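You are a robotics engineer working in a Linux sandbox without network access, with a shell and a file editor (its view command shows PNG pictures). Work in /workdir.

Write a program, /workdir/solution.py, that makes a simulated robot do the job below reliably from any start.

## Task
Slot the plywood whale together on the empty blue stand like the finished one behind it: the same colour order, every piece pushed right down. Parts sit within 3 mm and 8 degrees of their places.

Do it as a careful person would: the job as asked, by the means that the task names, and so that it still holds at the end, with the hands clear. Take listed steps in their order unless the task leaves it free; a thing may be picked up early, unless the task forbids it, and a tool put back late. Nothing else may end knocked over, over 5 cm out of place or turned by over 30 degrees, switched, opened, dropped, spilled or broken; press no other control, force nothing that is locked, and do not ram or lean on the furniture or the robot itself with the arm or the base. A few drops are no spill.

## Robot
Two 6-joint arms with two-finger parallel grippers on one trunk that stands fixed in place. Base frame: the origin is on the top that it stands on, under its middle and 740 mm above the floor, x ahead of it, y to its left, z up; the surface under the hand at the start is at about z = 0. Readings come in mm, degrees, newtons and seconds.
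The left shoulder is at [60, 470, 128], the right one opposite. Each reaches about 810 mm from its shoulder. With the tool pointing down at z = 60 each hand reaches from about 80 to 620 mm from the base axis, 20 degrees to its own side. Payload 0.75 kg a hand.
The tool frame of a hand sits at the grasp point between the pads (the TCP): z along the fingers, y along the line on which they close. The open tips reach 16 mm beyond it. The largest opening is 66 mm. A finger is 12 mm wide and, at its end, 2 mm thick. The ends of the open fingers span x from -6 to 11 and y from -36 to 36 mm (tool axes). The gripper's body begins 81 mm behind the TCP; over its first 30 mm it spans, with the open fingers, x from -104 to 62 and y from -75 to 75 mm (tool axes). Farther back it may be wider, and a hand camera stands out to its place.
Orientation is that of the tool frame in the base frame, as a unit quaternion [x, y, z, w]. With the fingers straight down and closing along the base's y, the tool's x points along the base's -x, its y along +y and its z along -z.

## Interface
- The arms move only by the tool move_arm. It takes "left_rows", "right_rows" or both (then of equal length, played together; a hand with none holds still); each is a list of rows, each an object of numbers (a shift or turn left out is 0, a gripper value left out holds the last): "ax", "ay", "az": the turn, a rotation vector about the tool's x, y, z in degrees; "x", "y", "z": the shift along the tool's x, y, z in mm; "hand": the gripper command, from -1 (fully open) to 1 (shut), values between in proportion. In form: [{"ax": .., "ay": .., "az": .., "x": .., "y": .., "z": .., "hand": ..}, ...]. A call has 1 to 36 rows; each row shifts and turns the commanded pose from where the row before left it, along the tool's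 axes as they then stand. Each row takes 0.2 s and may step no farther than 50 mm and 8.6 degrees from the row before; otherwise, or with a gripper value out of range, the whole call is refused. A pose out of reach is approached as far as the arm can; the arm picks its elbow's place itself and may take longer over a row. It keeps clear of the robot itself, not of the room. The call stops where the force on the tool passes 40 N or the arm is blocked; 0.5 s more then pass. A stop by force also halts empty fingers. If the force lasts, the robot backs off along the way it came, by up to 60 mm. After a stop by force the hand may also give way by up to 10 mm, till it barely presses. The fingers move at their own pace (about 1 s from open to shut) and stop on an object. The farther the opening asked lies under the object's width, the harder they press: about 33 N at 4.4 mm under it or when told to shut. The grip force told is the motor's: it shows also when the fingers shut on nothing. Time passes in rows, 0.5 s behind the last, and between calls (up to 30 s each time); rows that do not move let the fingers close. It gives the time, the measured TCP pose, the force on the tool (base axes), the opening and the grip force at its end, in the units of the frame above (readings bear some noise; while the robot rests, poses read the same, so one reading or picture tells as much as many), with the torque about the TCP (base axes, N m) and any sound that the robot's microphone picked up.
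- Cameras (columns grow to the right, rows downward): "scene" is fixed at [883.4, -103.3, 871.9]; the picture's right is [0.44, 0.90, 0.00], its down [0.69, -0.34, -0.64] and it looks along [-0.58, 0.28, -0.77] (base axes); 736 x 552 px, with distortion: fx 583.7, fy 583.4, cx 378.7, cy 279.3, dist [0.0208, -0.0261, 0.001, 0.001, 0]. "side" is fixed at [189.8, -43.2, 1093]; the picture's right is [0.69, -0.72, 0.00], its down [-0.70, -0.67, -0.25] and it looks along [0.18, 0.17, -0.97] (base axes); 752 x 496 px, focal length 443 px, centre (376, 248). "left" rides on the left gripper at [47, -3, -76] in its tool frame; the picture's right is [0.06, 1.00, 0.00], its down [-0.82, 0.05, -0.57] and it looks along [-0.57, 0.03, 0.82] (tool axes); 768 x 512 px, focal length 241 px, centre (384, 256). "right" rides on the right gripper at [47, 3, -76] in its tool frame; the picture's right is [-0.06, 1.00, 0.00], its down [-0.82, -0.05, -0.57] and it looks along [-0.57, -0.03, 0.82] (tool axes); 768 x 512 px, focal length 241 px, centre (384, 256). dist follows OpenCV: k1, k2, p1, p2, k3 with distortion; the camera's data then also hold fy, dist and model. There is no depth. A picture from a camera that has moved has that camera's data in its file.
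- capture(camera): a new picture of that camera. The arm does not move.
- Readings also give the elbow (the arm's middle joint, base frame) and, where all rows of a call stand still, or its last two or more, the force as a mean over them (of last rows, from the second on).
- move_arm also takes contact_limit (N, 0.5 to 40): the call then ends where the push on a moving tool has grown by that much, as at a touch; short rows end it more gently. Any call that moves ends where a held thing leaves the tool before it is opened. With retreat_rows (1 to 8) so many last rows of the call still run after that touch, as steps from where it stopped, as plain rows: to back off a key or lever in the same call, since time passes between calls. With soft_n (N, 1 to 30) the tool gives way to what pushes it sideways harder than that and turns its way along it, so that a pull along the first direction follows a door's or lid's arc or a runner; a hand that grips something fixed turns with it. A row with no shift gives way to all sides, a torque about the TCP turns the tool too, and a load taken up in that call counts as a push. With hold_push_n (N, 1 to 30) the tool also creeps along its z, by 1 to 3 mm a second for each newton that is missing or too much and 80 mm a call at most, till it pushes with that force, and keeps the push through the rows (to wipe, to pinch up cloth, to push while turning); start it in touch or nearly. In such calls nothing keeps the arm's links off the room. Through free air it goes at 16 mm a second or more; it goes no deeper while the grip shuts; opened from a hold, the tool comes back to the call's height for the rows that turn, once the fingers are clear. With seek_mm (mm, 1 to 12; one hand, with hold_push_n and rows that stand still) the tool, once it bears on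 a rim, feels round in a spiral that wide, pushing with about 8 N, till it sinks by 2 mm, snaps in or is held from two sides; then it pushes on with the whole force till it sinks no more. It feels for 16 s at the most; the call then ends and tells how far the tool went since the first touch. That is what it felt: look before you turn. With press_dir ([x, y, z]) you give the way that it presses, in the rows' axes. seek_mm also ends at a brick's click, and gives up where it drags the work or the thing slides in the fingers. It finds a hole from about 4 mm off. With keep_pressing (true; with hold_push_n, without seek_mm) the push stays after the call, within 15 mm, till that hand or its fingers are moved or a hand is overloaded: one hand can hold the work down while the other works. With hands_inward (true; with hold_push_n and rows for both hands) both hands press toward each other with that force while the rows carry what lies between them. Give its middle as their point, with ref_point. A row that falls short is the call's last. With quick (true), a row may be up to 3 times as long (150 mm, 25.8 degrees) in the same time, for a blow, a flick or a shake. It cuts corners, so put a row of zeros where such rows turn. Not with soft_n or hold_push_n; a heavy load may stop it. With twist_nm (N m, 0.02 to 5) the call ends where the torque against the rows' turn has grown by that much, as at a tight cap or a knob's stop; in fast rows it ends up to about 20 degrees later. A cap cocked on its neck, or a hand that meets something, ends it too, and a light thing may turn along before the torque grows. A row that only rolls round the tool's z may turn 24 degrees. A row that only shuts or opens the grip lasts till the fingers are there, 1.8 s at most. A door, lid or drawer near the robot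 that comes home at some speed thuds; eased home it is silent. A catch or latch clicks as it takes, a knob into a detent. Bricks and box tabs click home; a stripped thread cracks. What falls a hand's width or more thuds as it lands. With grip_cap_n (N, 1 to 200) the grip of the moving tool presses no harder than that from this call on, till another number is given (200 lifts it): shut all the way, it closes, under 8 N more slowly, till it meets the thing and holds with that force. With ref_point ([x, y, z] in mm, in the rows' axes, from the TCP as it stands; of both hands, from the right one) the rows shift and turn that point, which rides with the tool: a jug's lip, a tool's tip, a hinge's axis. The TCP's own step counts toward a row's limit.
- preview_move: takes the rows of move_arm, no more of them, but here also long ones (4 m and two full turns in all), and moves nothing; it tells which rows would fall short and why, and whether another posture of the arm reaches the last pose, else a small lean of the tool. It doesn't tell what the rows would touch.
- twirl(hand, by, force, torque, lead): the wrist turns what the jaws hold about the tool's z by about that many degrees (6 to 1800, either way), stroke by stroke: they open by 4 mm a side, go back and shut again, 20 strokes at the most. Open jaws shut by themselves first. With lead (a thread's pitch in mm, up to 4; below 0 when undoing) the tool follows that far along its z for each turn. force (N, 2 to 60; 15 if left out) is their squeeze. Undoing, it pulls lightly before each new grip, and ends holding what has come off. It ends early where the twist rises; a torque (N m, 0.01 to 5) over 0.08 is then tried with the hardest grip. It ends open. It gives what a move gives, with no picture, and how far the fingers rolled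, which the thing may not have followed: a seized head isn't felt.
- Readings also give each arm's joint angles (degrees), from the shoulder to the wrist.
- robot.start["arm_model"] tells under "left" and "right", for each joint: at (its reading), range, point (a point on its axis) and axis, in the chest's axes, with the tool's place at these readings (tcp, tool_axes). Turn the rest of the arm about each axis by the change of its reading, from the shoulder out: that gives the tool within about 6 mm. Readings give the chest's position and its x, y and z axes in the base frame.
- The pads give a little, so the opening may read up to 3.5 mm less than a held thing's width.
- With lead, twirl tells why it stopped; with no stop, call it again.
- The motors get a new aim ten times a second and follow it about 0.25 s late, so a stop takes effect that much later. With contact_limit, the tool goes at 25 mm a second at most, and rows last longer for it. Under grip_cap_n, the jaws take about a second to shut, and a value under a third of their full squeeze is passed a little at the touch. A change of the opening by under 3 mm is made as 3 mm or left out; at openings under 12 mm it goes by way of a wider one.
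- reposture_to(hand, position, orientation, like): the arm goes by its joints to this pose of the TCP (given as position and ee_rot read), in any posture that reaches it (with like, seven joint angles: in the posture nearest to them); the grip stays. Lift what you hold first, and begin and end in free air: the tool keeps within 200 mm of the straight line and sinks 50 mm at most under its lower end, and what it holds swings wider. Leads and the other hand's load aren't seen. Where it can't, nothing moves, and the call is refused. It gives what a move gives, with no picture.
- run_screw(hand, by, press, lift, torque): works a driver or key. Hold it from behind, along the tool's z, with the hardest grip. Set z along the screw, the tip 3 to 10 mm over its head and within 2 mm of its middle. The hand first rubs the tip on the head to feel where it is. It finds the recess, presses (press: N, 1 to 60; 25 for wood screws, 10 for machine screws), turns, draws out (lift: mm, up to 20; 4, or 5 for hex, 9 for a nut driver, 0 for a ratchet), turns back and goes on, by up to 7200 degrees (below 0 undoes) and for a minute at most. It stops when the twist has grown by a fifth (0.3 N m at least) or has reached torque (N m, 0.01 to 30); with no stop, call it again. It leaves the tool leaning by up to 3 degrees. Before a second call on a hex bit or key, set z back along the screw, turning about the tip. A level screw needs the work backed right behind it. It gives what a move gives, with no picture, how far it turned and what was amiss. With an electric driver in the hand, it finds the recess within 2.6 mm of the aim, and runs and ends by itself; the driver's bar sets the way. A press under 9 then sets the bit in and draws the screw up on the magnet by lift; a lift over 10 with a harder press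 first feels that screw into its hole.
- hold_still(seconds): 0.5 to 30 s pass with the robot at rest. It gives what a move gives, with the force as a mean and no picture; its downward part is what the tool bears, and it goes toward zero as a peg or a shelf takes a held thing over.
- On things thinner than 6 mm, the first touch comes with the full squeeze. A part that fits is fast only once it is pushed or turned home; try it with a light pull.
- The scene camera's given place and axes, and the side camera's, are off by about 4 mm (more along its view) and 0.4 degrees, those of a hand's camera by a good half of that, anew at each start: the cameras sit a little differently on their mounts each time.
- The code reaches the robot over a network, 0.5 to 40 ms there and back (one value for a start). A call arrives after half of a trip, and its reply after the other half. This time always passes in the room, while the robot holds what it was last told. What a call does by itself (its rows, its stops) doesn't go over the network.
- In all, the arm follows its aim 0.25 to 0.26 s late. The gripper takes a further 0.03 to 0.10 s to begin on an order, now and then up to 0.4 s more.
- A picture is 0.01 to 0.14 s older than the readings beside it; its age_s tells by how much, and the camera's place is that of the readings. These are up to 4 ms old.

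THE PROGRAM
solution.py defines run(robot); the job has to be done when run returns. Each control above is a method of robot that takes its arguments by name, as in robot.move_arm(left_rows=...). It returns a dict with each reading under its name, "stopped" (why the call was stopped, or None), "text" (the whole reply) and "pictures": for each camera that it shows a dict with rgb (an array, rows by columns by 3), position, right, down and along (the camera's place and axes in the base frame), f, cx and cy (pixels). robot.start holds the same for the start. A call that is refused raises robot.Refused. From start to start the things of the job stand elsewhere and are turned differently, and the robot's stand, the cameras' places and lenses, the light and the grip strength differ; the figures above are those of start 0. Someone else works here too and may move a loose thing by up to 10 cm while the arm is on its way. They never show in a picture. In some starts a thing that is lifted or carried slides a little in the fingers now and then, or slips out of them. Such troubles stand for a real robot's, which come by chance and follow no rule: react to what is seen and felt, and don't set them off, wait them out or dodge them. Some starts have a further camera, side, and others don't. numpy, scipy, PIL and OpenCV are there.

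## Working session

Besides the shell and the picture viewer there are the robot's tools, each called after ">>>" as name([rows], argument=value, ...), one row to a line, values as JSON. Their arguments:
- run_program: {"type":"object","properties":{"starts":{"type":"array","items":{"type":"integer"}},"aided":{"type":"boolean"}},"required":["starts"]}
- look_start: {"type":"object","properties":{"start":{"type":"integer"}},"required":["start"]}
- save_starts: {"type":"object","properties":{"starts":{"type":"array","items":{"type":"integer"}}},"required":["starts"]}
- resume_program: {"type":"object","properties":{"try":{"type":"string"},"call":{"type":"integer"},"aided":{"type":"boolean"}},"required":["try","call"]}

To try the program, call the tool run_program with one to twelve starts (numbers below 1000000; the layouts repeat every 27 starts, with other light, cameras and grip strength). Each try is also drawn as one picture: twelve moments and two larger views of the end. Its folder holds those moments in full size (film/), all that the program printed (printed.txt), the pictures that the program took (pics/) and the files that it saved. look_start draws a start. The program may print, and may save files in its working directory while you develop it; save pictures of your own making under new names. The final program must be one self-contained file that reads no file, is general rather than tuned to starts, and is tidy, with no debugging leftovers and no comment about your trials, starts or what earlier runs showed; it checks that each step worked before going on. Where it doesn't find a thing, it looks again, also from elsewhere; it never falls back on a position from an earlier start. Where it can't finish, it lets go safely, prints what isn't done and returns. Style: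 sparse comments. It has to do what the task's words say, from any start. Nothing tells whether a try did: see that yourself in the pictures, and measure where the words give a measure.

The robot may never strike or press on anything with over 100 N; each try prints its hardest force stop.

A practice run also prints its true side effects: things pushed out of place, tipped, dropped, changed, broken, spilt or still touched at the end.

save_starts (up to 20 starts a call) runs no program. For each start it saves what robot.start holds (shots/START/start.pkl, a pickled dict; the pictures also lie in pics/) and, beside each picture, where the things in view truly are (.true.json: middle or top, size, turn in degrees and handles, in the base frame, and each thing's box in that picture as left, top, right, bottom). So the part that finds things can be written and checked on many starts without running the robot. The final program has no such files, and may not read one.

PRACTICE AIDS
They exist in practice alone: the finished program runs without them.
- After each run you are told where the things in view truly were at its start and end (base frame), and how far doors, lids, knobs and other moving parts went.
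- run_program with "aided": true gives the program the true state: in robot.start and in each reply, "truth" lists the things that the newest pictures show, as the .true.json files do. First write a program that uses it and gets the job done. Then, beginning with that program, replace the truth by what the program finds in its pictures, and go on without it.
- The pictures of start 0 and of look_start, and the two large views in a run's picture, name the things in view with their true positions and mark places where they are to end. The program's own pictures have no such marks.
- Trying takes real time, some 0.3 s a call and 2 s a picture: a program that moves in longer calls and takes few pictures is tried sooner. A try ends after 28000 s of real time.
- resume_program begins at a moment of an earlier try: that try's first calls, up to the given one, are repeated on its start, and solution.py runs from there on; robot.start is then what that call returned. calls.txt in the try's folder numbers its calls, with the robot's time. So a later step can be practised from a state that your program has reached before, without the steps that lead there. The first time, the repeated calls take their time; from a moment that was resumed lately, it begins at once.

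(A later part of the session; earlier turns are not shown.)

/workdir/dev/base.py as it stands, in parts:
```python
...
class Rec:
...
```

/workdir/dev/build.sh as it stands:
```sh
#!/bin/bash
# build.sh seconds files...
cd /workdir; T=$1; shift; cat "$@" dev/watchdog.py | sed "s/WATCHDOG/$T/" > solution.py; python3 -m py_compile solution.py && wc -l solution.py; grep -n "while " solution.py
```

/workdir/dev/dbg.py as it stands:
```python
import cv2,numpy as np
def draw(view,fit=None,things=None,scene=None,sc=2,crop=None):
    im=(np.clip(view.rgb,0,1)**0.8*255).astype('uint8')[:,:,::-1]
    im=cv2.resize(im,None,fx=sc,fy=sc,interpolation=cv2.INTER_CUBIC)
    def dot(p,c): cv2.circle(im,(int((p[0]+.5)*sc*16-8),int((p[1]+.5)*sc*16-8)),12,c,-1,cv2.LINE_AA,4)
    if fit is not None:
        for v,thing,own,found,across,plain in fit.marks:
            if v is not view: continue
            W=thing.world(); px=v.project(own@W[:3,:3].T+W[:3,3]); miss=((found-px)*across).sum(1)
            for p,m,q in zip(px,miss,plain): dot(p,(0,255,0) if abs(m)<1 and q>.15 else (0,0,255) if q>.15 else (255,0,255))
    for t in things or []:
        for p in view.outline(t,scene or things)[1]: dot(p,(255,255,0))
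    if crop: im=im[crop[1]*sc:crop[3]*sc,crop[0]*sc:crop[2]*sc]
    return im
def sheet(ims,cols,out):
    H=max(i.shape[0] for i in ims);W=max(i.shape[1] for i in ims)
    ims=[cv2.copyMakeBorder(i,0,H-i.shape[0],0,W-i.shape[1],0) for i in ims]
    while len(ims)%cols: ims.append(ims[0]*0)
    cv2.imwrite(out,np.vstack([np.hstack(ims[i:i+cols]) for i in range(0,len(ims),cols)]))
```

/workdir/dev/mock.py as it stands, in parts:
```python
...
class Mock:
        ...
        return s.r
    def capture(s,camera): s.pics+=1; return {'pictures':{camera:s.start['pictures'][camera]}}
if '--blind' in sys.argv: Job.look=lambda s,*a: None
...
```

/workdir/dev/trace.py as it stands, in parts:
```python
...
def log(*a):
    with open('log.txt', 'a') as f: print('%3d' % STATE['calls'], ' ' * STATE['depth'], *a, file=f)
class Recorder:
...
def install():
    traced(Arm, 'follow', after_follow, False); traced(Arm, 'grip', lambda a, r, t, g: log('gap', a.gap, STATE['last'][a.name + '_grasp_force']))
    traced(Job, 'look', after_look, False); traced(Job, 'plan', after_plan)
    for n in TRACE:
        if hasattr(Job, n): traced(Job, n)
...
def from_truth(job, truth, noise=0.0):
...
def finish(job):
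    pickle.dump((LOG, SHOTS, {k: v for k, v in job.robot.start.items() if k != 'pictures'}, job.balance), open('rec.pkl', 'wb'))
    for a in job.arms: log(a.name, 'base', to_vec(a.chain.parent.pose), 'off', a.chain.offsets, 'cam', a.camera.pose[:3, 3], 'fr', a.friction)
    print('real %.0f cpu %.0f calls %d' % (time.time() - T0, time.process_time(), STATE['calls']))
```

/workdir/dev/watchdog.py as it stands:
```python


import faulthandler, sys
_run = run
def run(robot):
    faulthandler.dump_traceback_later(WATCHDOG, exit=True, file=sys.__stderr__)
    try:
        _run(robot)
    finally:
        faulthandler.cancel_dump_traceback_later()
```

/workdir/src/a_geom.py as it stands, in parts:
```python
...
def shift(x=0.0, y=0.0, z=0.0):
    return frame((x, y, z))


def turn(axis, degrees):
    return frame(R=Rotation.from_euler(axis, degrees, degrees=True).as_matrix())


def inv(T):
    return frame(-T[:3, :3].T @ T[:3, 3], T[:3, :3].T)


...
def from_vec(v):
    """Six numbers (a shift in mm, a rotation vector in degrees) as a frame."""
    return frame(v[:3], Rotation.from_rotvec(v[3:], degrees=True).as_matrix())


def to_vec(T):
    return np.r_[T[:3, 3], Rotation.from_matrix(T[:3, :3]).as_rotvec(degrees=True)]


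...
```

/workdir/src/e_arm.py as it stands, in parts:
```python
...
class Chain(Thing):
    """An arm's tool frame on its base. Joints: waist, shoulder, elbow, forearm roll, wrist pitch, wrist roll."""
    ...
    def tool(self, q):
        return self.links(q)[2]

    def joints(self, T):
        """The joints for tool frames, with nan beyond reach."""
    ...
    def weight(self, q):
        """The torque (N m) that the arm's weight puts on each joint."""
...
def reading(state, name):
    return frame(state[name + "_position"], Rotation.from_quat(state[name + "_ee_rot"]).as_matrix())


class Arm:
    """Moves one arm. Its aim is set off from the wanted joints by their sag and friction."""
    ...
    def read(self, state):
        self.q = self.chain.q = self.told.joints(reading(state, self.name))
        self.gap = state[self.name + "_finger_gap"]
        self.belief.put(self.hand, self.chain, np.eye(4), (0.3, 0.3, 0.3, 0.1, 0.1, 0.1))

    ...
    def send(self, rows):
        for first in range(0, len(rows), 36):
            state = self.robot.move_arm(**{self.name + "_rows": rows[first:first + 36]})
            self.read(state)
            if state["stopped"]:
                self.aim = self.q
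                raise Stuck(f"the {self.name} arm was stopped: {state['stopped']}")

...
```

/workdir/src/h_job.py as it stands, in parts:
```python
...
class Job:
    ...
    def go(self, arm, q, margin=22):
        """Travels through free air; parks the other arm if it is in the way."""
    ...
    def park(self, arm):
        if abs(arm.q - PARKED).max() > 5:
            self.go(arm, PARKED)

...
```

View /workdir/dev/a.png

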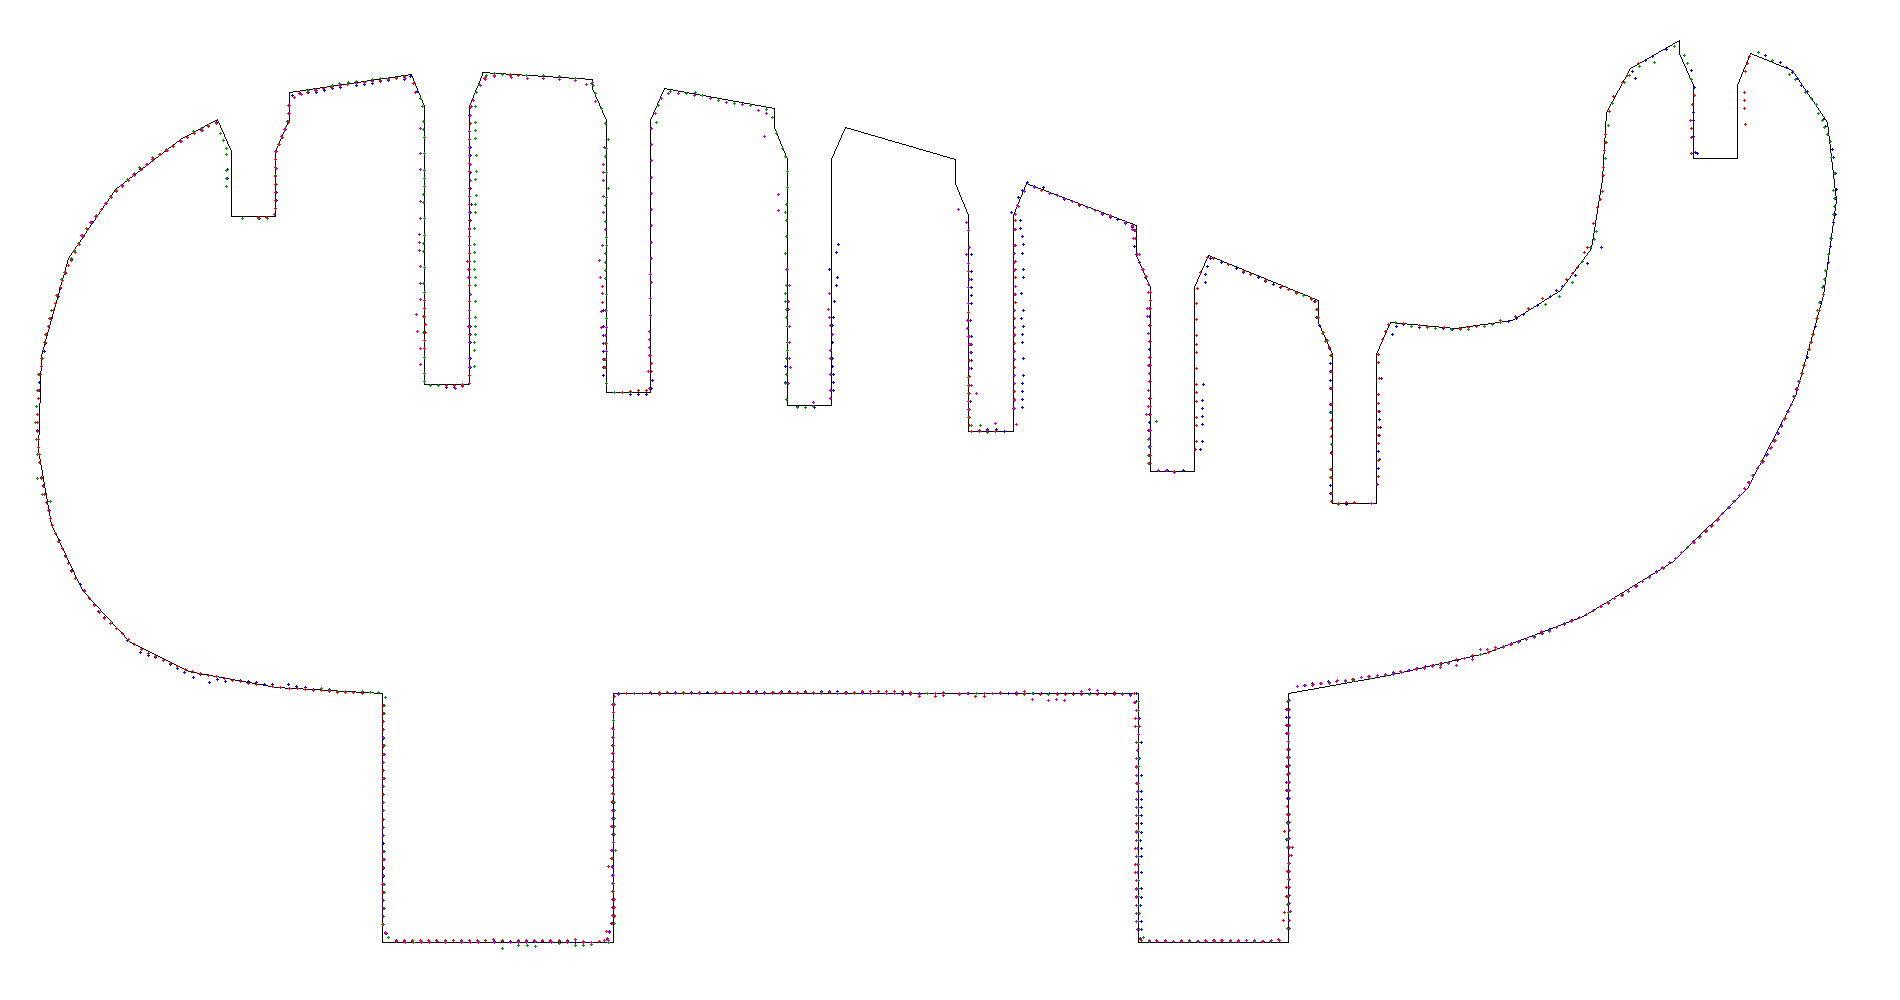

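```bash
cd /workdir; cat > dev/f1.py <<'E'
exec(open('dev/base.py').read())
def moves(run):
    R=Rec(run); out=[]
    for h,sh in (('left',(60,470,128)),('right',(60,-470,128))):
        ch=Chain(sh); q=ch.joints(reading(R.start,h)); C=ch.tool(q-Arm.SAG*ch.weight(q)); a=ch.joints(C)
        for n,(name,k,r,_) in enumerate(R.log):
            if name!='move_arm': continue
            rows=k.get(h+'_rows'); q1=ch.joints(reading(r,h))
            if rows:
                A=[a]
                for row in rows: C=C@from_vec(np.array([row.get(x,0) for x in ('x','y','z','ax','ay','az')],float)); A.append(ch.joints(C))
                a=A[-1]; out.append(dict(h=h,n=n+1,rows=len(rows),A=np.array(A),q0=q,q=q1,w=ch.weight(q1),F=np.array(r[h+'_ft_force']),ch=ch,grip='hand' in rows[0]))
            q=q1
    return out
if __name__=='__main__':
  M=moves(sys.argv[1])
  for m in M:
    if int(sys.argv[2])<=m['n']<=int(sys.argv[3]): print(m['h'][0],m['n'],m['rows'],'da',m['A'][-1]-m['A'][0],'dq',m['q']-m['q0'],'e',m['q']-m['A'][-1]-Arm.SAG*m['w'],'w',m['w'][1:3].round(1))
E
timeout 100 python3 dev/f1.py 009_start3 32 65; timeout 100 python3 dev/f1.py 009_start3 80 126; grep -c TEXT runs/009_start*/log.txt;  grep TEXT runs/009_start*/log.txt | cut -c1-300 | head -5
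```

```text
l 32 30 da [ 76.09  47.45 -29.33  -0.25  -9.58   8.  ] dq [ 75.89  47.37 -28.19   0.06 -10.12   8.02] e [-0.28 -0.6   1.11  0.15 -0.46 -0.27] w [6.7 4. ]
l 34 6 da [ 0.25  1.7   3.07  0.04 -3.48 -0.33] dq [ 0.45  1.85  1.69 -0.04 -3.05 -0.09] e [-0.09 -0.47 -0.27  0.07 -0.02 -0.04] w [6.8 4. ]
l 35 5 da [-0.13  0.85  0.95 -0.   -2.09  0.09] dq [ 0.03  0.78  0.83  0.   -1.61  0.01] e [ 0.07 -0.55 -0.38  0.08  0.46 -0.12] w [6.9 4. ]
l 36 2 da [-0.05  0.05  0.1   0.   -0.44  0.22] dq [ 0.03  0.41  0.05 -0.03 -0.79  0.38] e [ 0.15 -0.19 -0.44  0.05  0.11  0.04] w [6.9 4. ]
l 37 2 da [-0.16 -1.58  0.07  0.07  0.58 -0.66] dq [ 0.03 -0.39  0.2   0.03  0.69 -0.48] e [ 0.33  1.01 -0.31  0.    0.22  0.22] w [6.9 4. ]
l 38 2 da [-0.18  1.28 -1.43  0.04 -0.44  0.43] dq [-0.23 -0.01 -0.58  0.05 -0.39  0.  ] e [ 0.28 -0.29  0.54  0.01  0.26 -0.2 ] w [6.9 4. ]
l 39 2 da [ 0.35  0.04  1.43 -0.05 -0.    0.14] dq [ 0.16  0.02  0.48 -0.13 -0.25  0.2 ] e [ 0.09 -0.31 -0.41 -0.07  0.01 -0.15] w [6.9 4. ]
l 40 1 da [0. 0. 0. 0. 0. 0.] dq [-0.02 -0.05  0.45  0.09 -0.32 -0.06] e [ 0.07 -0.35  0.04  0.02 -0.31 -0.2 ] w [6.9 4. ]
l 41 7 da [-0.04 -2.41 -3.7  -0.    3.73 -0.31] dq [-0.06 -0.9  -3.21  0.08  3.7   0.05] e [ 0.04  1.16  0.52  0.11 -0.35  0.16] w [6.8 4. ]
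l 42 5 da [-0.07 -0.73 -4.56  0.08  4.87  0.03] dq [-0.06 -0.62 -4.85 -0.02  5.48  0.02] e [0.05 1.27 0.22 0.01 0.26 0.15] w [6.8 4.1]
l 44 24 da [ -6.56 -10.93 -17.68  -3.8   -6.24  81.98] dq [ -6.6  -11.1  -17.53  -3.55  -6.14  81.51] e [ 0.05  1.22  0.37  0.09  0.23 -0.26] w [5.6 4. ]
l 47 14 da [  3.88   3.47  12.72 -21.96  -8.45 -10.45] dq [  3.82   2.29  12.59 -21.72  -8.8  -10.21] e [-0.03 -0.22  0.06  0.24 -0.08  0.1 ] w [6.  4.3]
l 50 33 da [ -17.39   26.39  -19.52   34.16   25.51 -124.29] dq [ -17.44   26.48  -19.3    33.45   25.94 -124.58] e [-0.1  -0.3   0.17 -0.08  0.65 -0.27] w [8.4 4. ]
l 55 6 da [-0.1  -2.56  4.51  0.62 -3.39 -0.95] dq [-0.04 -0.83  3.63  0.58 -3.17 -0.39] e [ 0.03  1.57 -0.99 -0.27  0.77  0.37] w [8.4 4. ]
l 56 4 da [-0.01 -0.21  1.52 -0.09 -1.11 -0.28] dq [ 0.06 -0.43  2.13 -0.06 -1.56 -0.2 ] e [ 0.1   1.36 -0.38 -0.24  0.32  0.45] w [8.3 4. ]
l 57 2 da [-0.1   1.89  0.26  0.1  -0.35 -0.19] dq [-0.12 -0.05  0.9   0.19 -0.9  -0.79] e [ 0.08 -0.58  0.26 -0.15 -0.23 -0.15] w [8.3 4. ]
l 60 2 da [ 0.28  0.3  -0.62 -0.19  0.1   0.86] dq [-0.03  0.2  -0.37  0.11  0.45  0.59] e [-0.23 -0.68  0.51  0.15  0.13 -0.42] w [8.3 4. ]
l 61 2 da [ 0.1   0.12  0.39 -0.19 -0.21  0.03] dq [ 0.1   0.   -0.02 -0.27 -0.21  0.11] e [-0.24 -0.8   0.1   0.07  0.13 -0.33] w [8.3 4. ]
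l 62 2 da [-0.    0.11  0.11  0.24 -0.06 -0.37] dq [-0.01  0.02 -0.04  0.01  0.03 -0.17] e [-0.25 -0.88 -0.06 -0.16  0.22 -0.14] w [8.3 4. ]
l 63 2 da [ 0.02  0.09  0.06  0.03 -0.09  0.32] dq [-0.   -0.01  0.02 -0.02 -0.14  0.15] e [-0.27 -0.98 -0.1  -0.21  0.16 -0.31] w [8.3 4. ]
l 64 2 da [ 0.04  0.1   0.05  0.05  0.17 -0.26] dq [-0.   -0.08  0.14  0.13 -0.06 -0.19] e [-0.31 -1.16 -0.   -0.13 -0.07 -0.25] w [8.3 4. ]
l 65 5 da [-0.09  0.34  1.35 -0.13 -1.7  -0.06] dq [-0.21  0.13  0.15  0.05 -0.97  0.09] e [-0.43 -1.37 -1.2   0.05  0.66 -0.1 ] w [8.4 4. ]
r 43 1 da [0. 0. 0. 0. 0. 0.] dq [-0.03 -0.    0.    0.01  0.   -0.03] e [ 0.2   0.45 -0.3  -0.11 -0.03  0.48] w [1.5 4.1]
r 45 30 da [ 56.37  28.08 -47.17  11.56   8.02 -73.5 ] dq [ 56.07  27.9  -46.82  11.58   7.94 -73.86] e [-0.13 -0.13  0.14  0.04 -0.13  0.1 ] w [4.2 3.8]
r 48 18 da [-18.73   8.69   7.84  19.25  -4.65  29.94] dq [-18.59   8.77   7.46  19.24  -4.38  29.48] e [ 0.06 -0.15 -0.43  0.1   0.25 -0.3 ] w [5.5 4. ]
r 51 36 da [ -5.97  46.8  -20.47  22.31  23.41 127.52] dq [ -5.94  46.52 -19.46  22.11  23.07 127.55] e [ 0.14 -0.86  0.74 -0.23  0.08 -0.1 ] w [9.  3.4]
r 52 6 da [ 2.8   7.91 -9.2   1.42 -1.58  2.66] dq [ 2.45  8.16 -9.59  1.46 -1.39  2.62] e [-0.22 -0.68  0.34 -0.18  0.26 -0.15] w [9.5 3.4]
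l 87 1 da [0. 0. 0. 0. 0. 0.] dq [-0.1  -0.09 -0.03  0.13  0.12 -0.1 ] e [ 0.23  0.37  0.16 -0.06 -0.06 -0.08] w [8.  4.1]
l 88 29 da [-54.55 -59.64  48.42 -10.15   5.17  47.7 ] dq [-54.45 -60.18  47.45 -10.09   5.33  47.55] e [ 0.33  0.67 -0.81 -0.11  0.05 -0.23] w [1.5 4.1]
l 90 26 da [ 49.48  47.72 -58.75  27.91   3.8   -5.25] dq [ 49.31  47.55 -58.14  27.41   3.93  -4.6 ] e [ 0.18 -0.31  0.01 -0.57  0.11  0.44] w [6.6 4. ]
l 93 29 da [ 32.71 -10.75  20.48 -50.11 -18.76 -73.21] dq [ 32.37  -9.96  20.79 -49.05 -18.99 -73.84] e [-0.19  0.95 -0.39  0.36  0.29 -0.2 ] w [5.8 4.2]
l 96 36 da [-16.38  -7.65 -11.2   40.75  43.32 123.77] dq [-15.88  -8.04 -11.53  40.25  43.08 124.04] e [ 0.34  0.6  -0.46 -0.07 -0.02  0.15] w [4.2 3.5]
l 97 24 da [-29.07  47.14 -30.59  60.16   6.4   54.29] dq [-29.27  46.11 -28.78  59.42   5.98  53.45] e [ 0.14 -1.01  1.37 -0.55 -0.38 -0.7 ] w [8.6 3.5]
l 99 1 da [0. 0. 0. 0. 0. 0.] dq [-0.03  0.07 -0.12  0.03  0.04  0.05] e [ 0.11 -0.95  1.24 -0.53 -0.34 -0.64] w [8.6 3.5]
l 100 36 da [ 35.71 -51.16  48.6  -84.18 -60.1  -92.35] dq [ 35.59 -50.05  47.1  -83.28 -59.35 -91.45] e [-0.    0.7  -0.36  0.03  0.22  0.26] w [4.6 4.3]
l 101 1 da [0. 0. 0. 0. 0. 0.] dq [ 0.07 -0.02  0.05 -0.25 -0.03  0.12] e [ 0.07  0.68 -0.31 -0.22  0.19  0.39] w [4.6 4.3]
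l 103 7 da [-0.44  4.34 -1.05 -0.26 -2.54  1.16] dq [-0.5   3.23 -0.12  0.28 -2.91  0.47] e [ 0.01 -0.48  0.63  0.32 -0.19 -0.3 ] w [5.  4.4]
l 104 5 da [-0.2   1.44 -0.07  0.01 -1.04 -0.15] dq [ 0.02  1.53 -0.13 -0.37 -0.92  0.55] e [ 0.23 -0.41  0.56 -0.06 -0.06  0.4 ] w [5.2 4.4]
l 105 2 da [-0.03 -1.27 -0.09 -0.03 -0.06 -0.39] dq [-0.02 -0.18 -0.02 -0.41 -0.01 -0.18] e [ 0.23  0.68  0.62 -0.44 -0.02  0.62] w [5.1 4.4]
l 106 1 da [0. 0. 0. 0. 0. 0.] dq [-0.18 -0.09  0.01  0.73 -0.12 -0.72] e [ 0.05  0.59  0.63  0.3  -0.14 -0.1 ] w [5.1 4.4]
l 109 20 da [ -2.07  10.18  24.54 -47.58   0.89  79.94] dq [ -1.95   9.3   23.74 -47.26   0.79  79.89] e [ 0.23 -0.36 -0.34  0.11  0.07 -0.1 ] w [5.7 3.9]
l 115 5 da [-0.39  0.52  0.85 -0.06 -1.68 -0.06] dq [-0.38  0.13  0.95 -0.15 -1.82  0.31] e [ 0.18 -0.55 -0.05  0.05  0.03  0.19] w [5.7 3.9]
l 116 4 da [-0.04  0.54  0.29 -0.64 -0.42  1.09] dq [-0.04  0.58  0.34 -0.72 -0.31  1.01] e [ 0.18 -0.52  0.   -0.04  0.14  0.1 ] w [5.7 3.9]
l 117 2 da [-0.05  0.3   0.34 -0.42 -0.49  0.62] dq [-0.06  0.2   0.08 -0.06 -0.37  0.12] e [ 0.17 -0.62 -0.25  0.32  0.26 -0.4 ] w [5.7 3.8]
l 120 2 da [ 0.32  0.27  0.56 -0.92 -0.32  1.17] dq [ 0.08  0.26  0.64 -0.75 -0.25  1.25] e [-0.07 -0.64 -0.17  0.49  0.34 -0.32] w [5.7 3.8]
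l 121 2 da [-0.1   0.03 -0.75 -0.18 -0.08 -0.69] dq [-0.02  0.   -0.01 -0.29 -0.07 -0.59] e [ 0.01 -0.67  0.57  0.38  0.35 -0.22] w [5.7 3.8]
l 122 2 da [ 0.09  0.03 -0.03  0.61  0.02  0.67] dq [ 0.02  0.03 -0.07  0.33 -0.1   0.37] e [-0.07 -0.67  0.53  0.09  0.23 -0.52] w [5.7 3.8]
l 123 2 da [-0.08 -0.61  0.74 -0.61  0.34  0.18] dq [-0.1  -0.01  0.06 -0.36 -0.13  0.06] e [-0.09 -0.07 -0.14  0.34 -0.24 -0.63] w [5.7 3.8]
l 124 2 da [ 0.1   0.21 -0.72  0.42  0.18  0.12] dq [-0.01  0.02 -0.04  0.29  0.06  0.29] e [-0.2  -0.25  0.54  0.2  -0.35 -0.46] w [5.7 3.8]
l 125 5 da [ 0.01  1.15  1.59 -1.56 -1.34  1.7 ] dq [ 0.23  1.12  0.75 -1.4  -0.84  1.72] e [ 0.03 -0.3  -0.3   0.37  0.15 -0.44] w [5.8 3.8]
r 81 7 da [ 1.41 -1.23  5.32  1.02 -4.34 -0.99] dq [ 1.4  -0.97  5.18  0.61 -4.71 -1.02] e [-0.15  0.46 -0.09 -0.23  0.12  0.22] w [5.8 2.5]
r 82 5 da [ 0.73  0.62  1.94  0.47 -1.78 -0.3 ] dq [ 0.66 -0.03  1.67  0.44 -1.44 -0.41] e [-0.22 -0.19 -0.36 -0.25  0.46  0.11] w [5.7 2.4]
r 83 2 da [ 0.05  0.33  0.18  0.03 -0.25  0.5 ] dq [ 0.02  0.07  0.22  0.21 -0.22  0.22] e [-0.25 -0.44 -0.32 -0.07  0.49 -0.17] w [5.7 2.4]
r 84 1 da [0. 0. 0. 0. 0. 0.] dq [-0.    0.11  0.03 -0.02  0.02 -0.02] e [-0.25 -0.33 -0.29 -0.09  0.51 -0.19] w [5.7 2.4]
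r 85 7 da [-0.11 -3.89 -1.98  0.2   4.35  1.78] dq [ 0.02 -2.78 -1.37  0.17  3.88  1.68] e [-0.12  0.8   0.3  -0.12  0.04 -0.3 ] w [5.6 2.6]
r 86 5 da [ 0.04 -3.04 -2.24  0.49  4.88  2.23] dq [ 0.02 -3.15 -2.09  0.35  4.89  2.05] e [-0.14  0.7   0.43 -0.25  0.05 -0.48] w [5.4 2.8]
r 89 20 da [ -5.34  -5.88 -34.39  11.33 -27.88  16.37] dq [ -5.18  -5.63 -34.16  11.5  -27.26  16.58] e [-0.    0.68  0.29 -0.    0.47 -0.26] w [6.  3.9]
r 92 17 da [ -9.79  10.71  11.59  38.38  27.5  -20.69] dq [ -9.83   9.9   10.84  38.28  27.08 -20.44] e [-0.   -0.3  -0.56 -0.03 -0.01  0.05] w [6.5 3.4]
r 95 26 da [ 14.6  -15.79 -10.08 -37.75 -33.18 100.65] dq [ 14.23 -14.82  -9.48 -37.34 -32.41 100.46] e [-0.38  0.88  0.07  0.31  0.63 -0.09] w [5.6 4.1]
r 107 1 da [0. 0. 0. 0. 0. 0.] dq [ 0.01 -0.03  0.03 -0.   -0.01  0.  ] e [-0.22  0.35 -0.11  0.26  0.25  0.05] w [5.6 4.1]
r 108 7 da [-3.68 -2.57 -2.16  1.28  5.61 -0.01] dq [-3.76 -1.9  -1.86  1.32  5.4  -0.33] e [-0.3   1.06  0.21  0.3   0.05 -0.27] w [5.2 4. ]
r 110 1 da [0. 0. 0. 0. 0. 0.] dq [-0.01  0.05 -0.18 -0.03  0.15  0.02] e [-0.37  0.98 -0.12  0.35  0.28 -0.39] w [5.2 4. ]
r 111 36 da [-13.77  -1.95  53.35  78.21 -32.38  87.7 ] dq [-13.31  -1.97  52.78  77.63 -32.72  87.93] e [ 0.1   1.01 -0.67 -0.27  0.24 -0.16] w [4.8 3.8]
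r 112 10 da [  6.7   15.52  11.96  26.3   12.56 -25.39] dq [  6.2   14.38  11.7   25.63  12.19 -24.3 ] e [-0.4  -0.19 -0.79 -1.02 -0.05  0.93] w [5.2 2.7]
runs/009_start17/log.txt:1
runs/009_start3/log.txt:0
runs/009_start17/log.txt:490    TEXT None clock: 1034.4 | left_position: [188.5, 114.8, 153.9] | left_ee_rot: [0.939, 0.123, -0.322, 0.015] | left_ft_force: [0.8, -0.5, 1.6] | left_mean force: [1.06, -0.66, 2.11] | left_ft_torque: [0.11, 0.22, -0.1] | left_finger_gap: 14.3 | left_grasp_force: 0.0 | 
```

```bash
cd /workdir; cat > dev/exp5.py <<'E'

def raw(arm, aims, tag):
    T = arm.told.tool(np.vstack([arm.aim, aims])); arm.aim = aims[-1]
    arm.send([dict(zip(("x", "y", "z", "ax", "ay", "az"), to_vec(inv(a) @ b).tolist())) for a, b in zip(T, T[1:])])
    log(tag, arm.name[0], 'aim', arm.aim - arm.zero, 'q', arm.q - arm.zero - arm.SAG * arm.told.weight(arm.q))
def run(robot):
    install(); job = Job(Recorder(robot))
    try:
        from_truth(job, robot.start['truth'])
        for arm in job.arms: job.park(arm)
        for arm, xy in zip(job.arms, ((300, 60), (200, -120))):
            q = arm.chain.joints(shift(*xy, 260) @ turn('z', 60 * arm.chain.sign) @ turn('y', 160))
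            job.go(arm, q); arm.zero = arm.aim.copy(); log('w', arm.told.weight(arm.q), arm.q)
            b = np.array([0.2, 0.85, 0.55, 0.3, 0.35, 0.3]); s = np.array([1, 1, -1, 1, 1, -1])
            if arm.name == 'left':
                for k in range(10): raw(arm, arm.aim + np.array([0.5, 1, 1])[:, None] * s * b * 0.3, 'up')
                for k in range(14): raw(arm, arm.aim - np.array([0.5, 1, 1])[:, None] * s * b * 0.3, 'dn')
                robot.hold_still(seconds=5); raw(arm, arm.aim[None], 'rest')
            for per, top in ((2, 1.5), (3, 1.5), (1, 2.0), (2, 2.5)):
                for c in (1.5, 0, -1.5, 0, 0.4, 0):
                    n = 34 // per
                    wave = np.r_[np.repeat((-1.0) ** np.arange(n) * np.linspace(top, 0.4, n), per), 0, 0]
                    raw(arm, arm.zero + s * b * (c + wave[:, None]), f'dith{per},{top} {c}')
            job.park(arm)
    except Stuck as e: print('stuck', e)
    except Exception: traceback.print_exc()
    finally: finish(job)
E
sed -i 's/    def capture(s,camera)/    def hold_still(s,seconds): return s.r\n    def capture(s,camera)/' dev/mock.py
dev/build.sh 900 src/[a-h]_*.py dev/trace.py dev/exp5.py && timeout 200 python3 dev/mock.py 3 --blind
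```

```text
1304 solution.py
```

```bash
cd /workdir; echo "true" >> dev/build.sh; timeout 200 python3 dev/mock.py 3 --blind; tail -3 /tmp/m3/log.txt
```

```text
real 1 cpu 1 calls 79
calls 79 rows 1928 pics 0 time 0.6195359230041504
 79    > r 22 free miss [-0.8 -3.9  0.9] [-0.26  0.03 -0.26 -0.8   0.56 -0.38] gap 66.0 F [-0. -1.  0.] q [  5 -35 115  -1  81   0]
 79  left base [ 60. 470. 128.   0.   0.   0.] off [0. 0. 0. 0. 0. 0.] cam [ 47.24  -3.19 -74.87] fr [0.31 0.16 0.47 0.25 0.03 0.38]
 79  right base [  60. -470.  128.    0.    0.    0.] off [0. 0. 0. 0. 0. 0.] cam [ 46.98   3.52 -75.46] fr [0.31 0.12 0.26 0.48 0.04 0.27]
```

>>> run_program(starts=[5,11], aided=true)

```text
start 5: the program ran to its end; ended at 434 s after 80 calls; force stops 0; side effects: none; picture: runs/010_start5/film.png
truly, at the start (base frame, mm): blue whale stand middle [348.0, 77.0, 12.0], turned 72.0 degrees; whale body middle [180.0, 147.0, 78.0], turned 73.0 degrees; red whale rib middle [355.0, -146.0, 61.0], turned 94.0 degrees; orange whale rib middle [240.0, 387.0, 60.0], turned 56.0 degrees; yellow whale rib middle [286.0, 457.0, 58.0], turned 56.0 degrees; green whale rib middle [361.0, -230.0, 54.0], turned 94.0 degrees; blue whale rib middle [216.0, 353.0, 48.0], turned 56.0 degrees; purple whale rib middle [352.0, -104.0, 43.0], turned 94.0 degrees; whale tail middle [358.0, -188.0, 43.0], turned 94.0 degrees; whale spout middle [263.0, 422.0, 43.0], turned 56.0 degrees; grooved block middle [356.0, -167.0, 11.0], turned 94.0 degrees; grooved rail middle [176.0, 132.0, 11.0], turned 73.0 degrees; grooved block middle [251.0, 405.0, 11.0], turned 56.0 degrees
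truly, at the end (base frame, mm): blue whale stand middle [348.0, 77.0, 12.0], turned 72.0 degrees; whale body middle [180.0, 147.0, 78.0], turned 73.0 degrees; red whale rib middle [355.0, -146.0, 61.0], turned 94.0 degrees; orange whale rib middle [240.0, 387.0, 60.0], turned 56.0 degrees; yellow whale rib middle [286.0, 457.0, 58.0], turned 56.0 degrees; green whale rib middle [361.0, -230.0, 54.0], turned 94.0 degrees; blue whale rib middle [216.0, 353.0, 48.0], turned 56.0 degrees; purple whale rib middle [352.0, -104.0, 43.0], turned 94.0 degrees; whale tail middle [358.0, -188.0, 43.0], turned 94.0 degrees; whale spout middle [263.0, 422.0, 43.0], turned 56.0 degrees; grooved block middle [251.0, 405.0, 11.0], turned 56.0 degrees; grooved block middle [356.0, -167.0, 11.0], turned 94.0 degrees; grooved rail middle [176.0, 132.0, 11.0], turned 73.0 degrees
real 272 cpu 1 calls 79

start 11: the program ran to its end; ended at 434 s after 80 calls; force stops 0; side effects: none; picture: runs/010_start11/film.png
truly, at the start (base frame, mm): blue whale stand middle [276.0, 51.0, 12.0], turned -71.0 degrees; whale body middle [95.0, 165.0, 78.0], turned 76.0 degrees; red whale rib middle [149.0, -223.0, 61.0], turned 78.0 degrees; orange whale rib middle [330.0, 343.0, 60.0], turned 127.0 degrees; yellow whale rib middle [279.0, 410.0, 58.0], turned 127.0 degrees; green whale rib middle [131.0, -305.0, 54.0], turned 78.0 degrees; blue whale rib middle [355.0, 309.0, 48.0], turned 127.0 degrees; purple whale rib middle [158.0, -182.0, 43.0], turned 78.0 degrees; whale tail middle [140.0, -264.0, 43.0], turned 78.0 degrees; whale spout middle [305.0, 376.0, 43.0], turned 127.0 degrees; grooved block middle [317.0, 359.0, 11.0], turned 127.0 degrees; grooved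 rail middle [91.0, 150.0, 11.0], turned 76.0 degrees; grooved block middle [144.0, -244.0, 11.0], turned 78.0 degrees; finished whale model middle [-2.0, -212.0, 92.0], turned 96.0 degrees
truly, at the end (base frame, mm): blue whale stand middle [276.0, 51.0, 12.0], turned -71.0 degrees; whale body middle [95.0, 165.0, 78.0], turned 76.0 degrees; red whale rib middle [149.0, -223.0, 61.0], turned 78.0 degrees; orange whale rib middle [330.0, 343.0, 60.0], turned 127.0 degrees; yellow whale rib middle [279.0, 410.0, 58.0], turned 127.0 degrees; green whale rib middle [131.0, -305.0, 54.0], turned 78.0 degrees; blue whale rib middle [355.0, 309.0, 48.0], turned 127.0 degrees; purple whale rib middle [158.0, -182.0, 43.0], turned 78.0 degrees; whale tail middle [140.0, -264.0, 43.0], turned 78.0 degrees; whale spout middle [305.0, 376.0, 43.0], turned 127.0 degrees; grooved block middle [317.0, 359.0, 11.0], turned 127.0 degrees; grooved block middle [144.0, -244.0, 11.0], turned 78.0 degrees; finished whale model middle [-2.0, -212.0, 92.0], turned 96.0 degrees
real 279 cpu 1 calls 79
```

```bash
cd /workdir; grep -E " (up|dn|rest|w|dith[^ ]*) " runs/010_start5/log.txt | cut -c1-140; python3 - <<'E'
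import re,numpy as np
np.set_printoptions(precision=2,suppress=True,linewidth=200)
for r in ('5','11'):
    d={}
    for l in open(f'runs/010_start{r}/log.txt'):
        m=re.search(r'(dith\S+) \S+ (\w) aim \[(.*?)\] q \[(.*?)\]',l)
        if m: d.setdefault((m[2],m[1]),[]).append(np.array(m[4].split(),float)-np.array(m[3].split(),float))
    for k,v in d.items(): print(r,k,'mean',np.mean(v,0),'sd',np.std(v,0))
E
```

```text
  3  w [ 0.    6.55  4.18 -0.    0.38  0.  ] [59.42  9.78 74.1   0.32 76.35 -0.4 ]
  4  up l aim [ 0.06  0.26 -0.17  0.09  0.11 -0.09] q [-0.02 -0.27 -0.14  0.22  0.45 -0.06]
  5  up l aim [ 0.12  0.51 -0.33  0.18  0.21 -0.18] q [ 0.07 -0.22 -0.09  0.21  0.37 -0.07]
  6  up l aim [ 0.18  0.77 -0.5   0.27  0.32 -0.27] q [ 0.24 -0.08 -0.04  0.17  0.16 -0.05]
  7  up l aim [ 0.24  1.02 -0.66  0.36  0.42 -0.36] q [ 0.29  0.48 -0.45  0.32  0.47 -0.22]
  8  up l aim [ 0.3   1.28 -0.83  0.45  0.53 -0.45] q [ 0.31  0.65 -0.6   0.32  0.46 -0.2 ]
  9  up l aim [ 0.36  1.53 -0.99  0.54  0.63 -0.54] q [ 0.31  1.04 -0.94  0.46  0.85 -0.3 ]
 10  up l aim [ 0.42  1.79 -1.16  0.63  0.74 -0.63] q [ 0.32  1.02 -0.9   0.59  0.78 -0.46]
 11  up l aim [ 0.48  2.04 -1.32  0.72  0.84 -0.72] q [ 0.42  1.41 -1.05  0.6   1.05 -0.46]
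 12  up l aim [ 0.54  2.3  -1.49  0.81  0.95 -0.81] q [ 0.59  1.5  -1.1   0.56  1.02 -0.39]
 13  up l aim [ 0.6   2.55 -1.65  0.9   1.05 -0.9 ] q [ 0.6   1.52 -1.13  0.55  1.03 -0.38]
 14  dn l aim [ 0.54  2.3  -1.49  0.81  0.95 -0.81] q [ 0.61  1.55 -1.18  0.55  1.04 -0.37]
 15  dn l aim [ 0.48  2.04 -1.32  0.72  0.84 -0.72] q [ 0.61  1.57 -1.2   0.58  1.04 -0.53]
 16  dn l aim [ 0.42  1.79 -1.16  0.63  0.74 -0.63] q [ 0.6   1.54 -1.19  0.59  0.64 -0.44]
 17  dn l aim [ 0.36  1.53 -0.99  0.54  0.63 -0.54] q [ 0.57  1.53 -1.04  0.66  0.6  -0.48]
 18  dn l aim [ 0.3   1.28 -0.83  0.45  0.53 -0.45] q [ 0.49  1.53 -1.04  0.69  0.6  -0.56]
 19  dn l aim [ 0.24  1.02 -0.66  0.36  0.42 -0.36] q [ 0.46  1.48 -1.01  0.66  0.62 -0.33]
 20  dn l aim [ 0.18  0.77 -0.5   0.27  0.32 -0.27] q [ 0.33  1.3  -0.75  0.54  0.34 -0.19]
 21  dn l aim [ 0.12  0.51 -0.33  0.18  0.21 -0.18] q [ 0.32  1.28 -0.75  0.54  0.35 -0.2 ]
 22  dn l aim [ 0.06  0.26 -0.17  0.09  0.11 -0.09] q [ 0.22  0.99 -0.73  0.39  0.32 -0.19]
 23  dn l aim [ 0.  0.  0.  0.  0. -0.] q [ 0.15  0.78 -0.58  0.51  0.34 -0.27]
 24  dn l aim [-0.06 -0.26  0.17 -0.09 -0.11  0.09] q [ 0.21  0.58 -0.53  0.27  0.19  0.07]
 25  dn l aim [-0.12 -0.51  0.33 -0.18 -0.21  0.18] q [ 0.19  0.18 -0.37 -0.29  0.19  0.29]
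 26  dn l aim [-0.18 -0.77  0.5  -0.27 -0.32  0.27] q [ 0.22  0.07 -0.28 -0.36  0.11  0.32]
 27  dn l aim [-0.24 -1.02  0.66 -0.36 -0.42  0.36] q [ 0.22 -0.25  0.08 -0.51 -0.12  0.49]
 28  rest l aim [-0.24 -1.02  0.66 -0.36 -0.42  0.36] q [ 0.16 -0.43  0.24 -0.46 -0.25  0.53]
 29  dith2,1.5 1.5 l aim [ 0.3   1.28 -0.83  0.45  0.53 -0.45] q [ 0.37  1.25 -1.16  0.44  0.76 -0.56]
 30  dith2,1.5 0 l aim [0. 0. 0. 0. 0. 0.] q [ 0.18 -0.06 -0.   -0.17  0.02  0.17]
 31  dith2,1.5 -1.5 l aim [-0.3  -1.28  0.83 -0.45 -0.53  0.45] q [-0.19 -1.42  1.08 -0.4  -0.62  0.38]
 32  dith2,1.5 0 l aim [0. 0. 0. 0. 0. 0.] q [ 0.16  0.02 -0.38 -0.02  0.1   0.14]
 33  dith2,1.5 0.4 l aim [ 0.08  0.34 -0.22  0.12  0.14 -0.12] q [ 0.2   0.22  0.    0.13 -0.28 -0.09]
 34  dith2,1.5 0 l aim [0. 0. 0. 0. 0. 0.] q [ 0.21 -0.29  0.34  0.02 -0.2   0.18]
 35  dith3,1.5 1.5 l aim [ 0.3   1.28 -0.83  0.45  0.53 -0.45] q [ 0.46  1.49 -1.08  0.47  0.54 -0.48]
 36  dith3,1.5 0 l aim [0. 0. 0. 0. 0. 0.] q [ 0.15  0.14 -0.22  0.09  0.17 -0.04]
 37  dith3,1.5 -1.5 l aim [-0.3  -1.28  0.83 -0.45 -0.53  0.45] q [-0.11 -1.45  1.11 -0.59 -0.66  0.47]
 38  dith3,1.5 0 l aim [0. 0. 0. 0. 0. 0.] q [ 0.09 -0.13  0.51 -0.06 -0.31 -0.03]
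 39  dith3,1.5 0.4 l aim [ 0.08  0.34 -0.22  0.12  0.14 -0.12] q [ 0.14  0.25  0.07  0.11  0.04 -0.09]
 40  dith3,1.5 0 l aim [0. 0. 0. 0. 0. 0.] q [ 0.03 -0.07  0.08  0.04 -0.01  0.01]
 41  dith1,2.0 1.5 l aim [ 0.3   1.28 -0.83  0.45  0.53 -0.45] q [ 0.34  1.23 -0.92  0.22  0.65 -0.42]
 42  dith1,2.0 0 l aim [0. 0. 0. 0. 0. 0.] q [-0.    0.08  0.26  0.13 -0.24 -0.14]
 43  dith1,2.0 -1.5 l aim [-0.3  -1.28  0.83 -0.45 -0.53  0.45] q [-0.29 -1.35  0.75 -0.39 -0.63  0.37]
 44  dith1,2.0 0 l aim [0. 0. 0. 0. 0. 0.] q [-0.06 -0.16  0.19  0.17 -0.36 -0.15]
 45  dith1,2.0 0.4 l aim [ 0.08  0.34 -0.22  0.12  0.14 -0.12] q [ 0.06  0.25  0.03  0.35 -0.04 -0.25]
 46  dith1,2.0 0 l aim [0. 0. 0. 0. 0. 0.] q [-0.01 -0.32  0.34  0.06 -0.28 -0.1 ]
 47  dith2,2.5 1.5 l aim [ 0.3   1.28 -0.83  0.45  0.53 -0.45] q [ 0.22  0.85 -0.41  0.5  -0.   -0.62]
 48  dith2,2.5 0 l aim [0. 0. 0. 0. 0. 0.] q [-0.06 -0.38  0.43  0.09 -0.31 -0.25]
 49  dith2,2.5 -1.5 l aim [-0.3  -1.28  0.83 -0.45 -0.53  0.45] q [-0.27 -1.51  1.09 -0.42 -0.53  0.56]
 50  dith2,2.5 0 l aim [0. 0. 0. 0. 0. 0.] q [-0.18 -0.28  0.25  0.03  0.09 -0.3 ]
 51  dith2,2.5 0.4 l aim [ 0.08  0.34 -0.22  0.12  0.14 -0.12] q [ 0.11  0.13  0.22  0.13  0.01 -0.18]
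 52  dith2,2.5 0 l aim [0. 0. 0. 0. 0. 0.] q [ 0.03 -0.13  0.68  0.02 -0.66 -0.16]
 54  w [ 0.    4.46  4.2   0.07  0.37 -0.  ] [70.14 -9.01 96.59 -4.05 72.81 10.98]
 55  dith2,1.5 1.5 r aim [ 0.3   1.28 -0.83  0.45  0.53 -0.45] q [ 0.25  1.25 -0.61  0.44  0.47 -0.74]
 56  dith2,1.5 0 r aim [0. 0. 0. 0. 0. 0.] q [ 0.03 -0.02  0.25 -0.14 -0.22  0.04]
 57  dith2,1.5 -1.5 r aim [-0.3  -1.28  0.83 -0.45 -0.53  0.45] q [-0.35 -1.26  0.87 -0.34 -0.59  0.14]
 58  dith2,1.5 0 r aim [0. 0. 0. 0. 0. 0.] q [-0.15  0.08  0.16  0.11 -0.24 -0.33]
 59  dith2,1.5 0.4 r aim [ 0.08  0.34 -0.22  0.12  0.14 -0.12] q [ 0.13  0.2   0.11  0.33 -0.2  -0.44]
 60  dith2,1.5 0 r aim [0. 0. 0. 0. 0. 0.] q [ 0.03 -0.01  0.17  0.14 -0.2  -0.1 ]
 61  dith3,1.5 1.5 r aim [ 0.3   1.28 -0.83  0.45  0.53 -0.45] q [ 0.27  1.17 -0.35  0.64 -0.04 -0.79]
 62  dith3,1.5 0 r aim [0. 0. 0. 0. 0. 0.] q [ 0.17 -0.18  0.41 -0.08 -0.43  0.08]
 63  dith3,1.5 -1.5 r aim [-0.3  -1.28  0.83 -0.45 -0.53  0.45] q [-0.45 -1.3   1.18 -0.35 -1.02  0.33]
 64  dith3,1.5 0 r aim [0. 0. 0. 0. 0. 0.] q [-0.19 -0.02  0.35  0.3  -0.45 -0.33]
 65  dith3,1.5 0.4 r aim [ 0.08  0.34 -0.22  0.12  0.14 -0.12] q [-0.04  0.36 -0.23  0.16  0.13 -0.35]
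 66  dith3,1.5 0 r aim [0. 0. 0. 0. 0. 0.] q [-0.14 -0.25  0.46  0.18 -0.59 -0.06]
 67  dith1,2.0 1.5 r aim [ 0.3   1.28 -0.83  0.45  0.53 -0.45] q [ 0.11  1.21 -0.41  0.58 -0.26 -0.68]
 68  dith1,2.0 0 r aim [0. 0. 0. 0. 0. 0.] q [-0.16 -0.2   0.45  0.09 -0.56 -0.06]
 69  dith1,2.0 -1.5 r aim [-0.3  -1.28  0.83 -0.45 -0.53  0.45] q [-0.37 -1.64  1.25 -0.16 -0.91  0.21]
 70  dith1,2.0 0 r aim [0. 0. 0. 0. 0. 0.] q [-0.19 -0.12  0.4   0.2  -0.5  -0.21]
 71  dith1,2.0 0.4 r aim [ 0.08  0.34 -0.22  0.12  0.14 -0.12] q [ 0.12  0.3   0.22  0.11 -0.42 -0.14]
 72  dith1,2.0 0 r aim [0. 0. 0. 0. 0. 0.] q [ 0.07 -0.07  0.65 -0.06 -0.62  0.  ]
 73  dith2,2.5 1.5 r aim [ 0.3   1.28 -0.83  0.45  0.53 -0.45] q [ 0.39  1.23 -0.49  0.41  0.21 -0.59]
 74  dith2,2.5 0 r aim [0. 0. 0. 0. 0. 0.] q [-0.08 -0.15  0.57  0.23 -0.81 -0.41]
 75  dith2,2.5 -1.5 r aim [-0.3  -1.28  0.83 -0.45 -0.53  0.45] q [-0.31 -1.72  1.51 -0.26 -1.19  0.24]
 76  dith2,2.5 0 r aim [0. 0. 0. 0. 0. 0.] q [ 0.06 -0.07  0.34 -0.02 -0.33 -0.2 ]
 77  dith2,2.5 0.4 r aim [ 0.08  0.34 -0.22  0.12  0.14 -0.12] q [-0.04  0.23  0.33  0.07 -0.38 -0.3 ]
 78  dith2,2.5 0 r aim [0. 0. 0. 0. 0. 0.] q [-0.26 -0.2   0.45  0.18 -0.58 -0.44]
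5 ('l', 'dith2,1.5') mean [ 0.14 -0.1   0.02 -0.02 -0.06  0.06] sd [0.05 0.1  0.28 0.07 0.21 0.12]
5 ('l', 'dith3,1.5') mean [ 0.11 -0.02  0.12 -0.01 -0.06 -0.01] sd [0.06 0.14 0.28 0.07 0.15 0.03]
5 ('l', 'dith1,2.0') mean [-0.01 -0.1   0.15  0.07 -0.17 -0.09] sd [0.03 0.12 0.17 0.15 0.15 0.06]
5 ('l', 'dith2,2.5') mean [-0.04 -0.28  0.41  0.04 -0.26 -0.14] sd [0.08 0.1  0.14 0.03 0.27 0.13]
5 ('r', 'dith2,1.5') mean [-0.02 -0.02  0.19  0.07 -0.19 -0.22] sd [0.07 0.07 0.09 0.11 0.1  0.14]
5 ('r', 'dith3,1.5') mean [-0.08 -0.09  0.34  0.12 -0.42 -0.17] sd [0.12 0.1  0.16 0.12 0.19 0.15]
5 ('r', 'dith1,2.0') mean [-0.08 -0.14  0.46  0.11 -0.57 -0.13] sd [0.11 0.11 0.08 0.12 0.12 0.1 ]
5 ('r', 'dith2,2.5') mean [-0.05 -0.17  0.49  0.08 -0.54 -0.26] sd [0.12 0.13 0.12 0.12 0.17 0.12]
11 ('l', 'dith2,1.5') mean [ 0.09 -0.13  0.08 -0.06  0.04 -0.01] sd [0.04 0.07 0.1  0.08 0.14 0.13]
11 ('l', 'dith3,1.5') mean [ 0.01 -0.15  0.11 -0.12 -0.06 -0.17] sd [0.08 0.07 0.12 0.11 0.14 0.17]
11 ('l', 'dith1,2.0') mean [-0.09 -0.15  0.29 -0.12 -0.19 -0.14] sd [0.07 0.13 0.15 0.11 0.09 0.12]
11 ('l', 'dith2,2.5') mean [-0.12 -0.23  0.34 -0.11 -0.13 -0.18] sd [0.07 0.12 0.17 0.05 0.07 0.07]
11 ('r', 'dith2,1.5') mean [ 0.06 -0.07  0.06  0.1  -0.03  0.03] sd [0.08 0.07 0.03 0.1  0.15 0.17]
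11 ('r', 'dith3,1.5') mean [ 0.03 -0.19  0.24  0.08 -0.12  0.06] sd [0.06 0.15 0.18 0.13 0.17 0.15]
11 ('r', 'dith1,2.0') mean [ 0.05 -0.25  0.28 -0.07 -0.09  0.04] sd [0.09 0.07 0.08 0.14 0.08 0.17]
11 ('r', 'dith2,2.5') mean [ 0.09 -0.37  0.43 -0.09 -0.17  0.04] sd [0.06 0.12 0.15 0.1  0.14 0.1 ]
```

```bash
cd /workdir; cat dev/tab.py; ls shots/1 shots/1/pics; python3 - <<'E'
import cv2,numpy as np
ims=[]
for n in (1,4,6,8,9,12,14,19,25):
    im=cv2.imread(f'shots/{n}/pics/000_scene.png'); im=cv2.resize(im,(660,int(660*im.shape[0]/im.shape[1]))); im=cv2.copyMakeBorder(im,0,max(0,495-im.shape[0]),0,0,0)[:495]; cv2.putText(im,str(n),(5,20),0,.7,(0,0,255),2); ims.append(im)
cv2.imwrite('dev/a.png',np.vstack([np.hstack(ims[i:i+3]) for i in (0,3,6)]))
E
```

```text
import json,glob,pickle,numpy as np
def truth(s):
    T={}
    for f in sorted(glob.glob(f'shots/{s}/pics/*.true.json')):
        for t in json.load(open(f))['things']:
            k=t['name']
            if k=='grooved block': k+=str(t['centre'])
            T[k]=t
    return T
if __name__=='__main__':
  for s in range(40):
    T=truth(s); d=pickle.load(open(f'shots/{s}/start.pkl','rb'))
    print('---',s, list(d['pictures']), 'scene',d['pictures']['scene']['position'],d['pictures']['scene']['rgb'].shape,d['pictures']['scene']['f'],'L',d['left_position'],'R',d['right_position'],'sh',d['arm_model']['left']['point'][1],d['chest position'])
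    if s<28:
      print('; '.join(f"{k.replace('whale ','').split('[')[0]} {int(t['centre'][0])},{int(t['centre'][1])}@{int(t['yaw'])}" for k,t in T.items()))
shots/1:
pics
start.pkl

shots/1/pics:
000_left.json
000_left.png
000_left.true.json
000_right.json
000_right.png
000_right.true.json
000_scene.json
000_scene.png
000_scene.true.json
000_side.json
000_side.png
000_side.true.json
```

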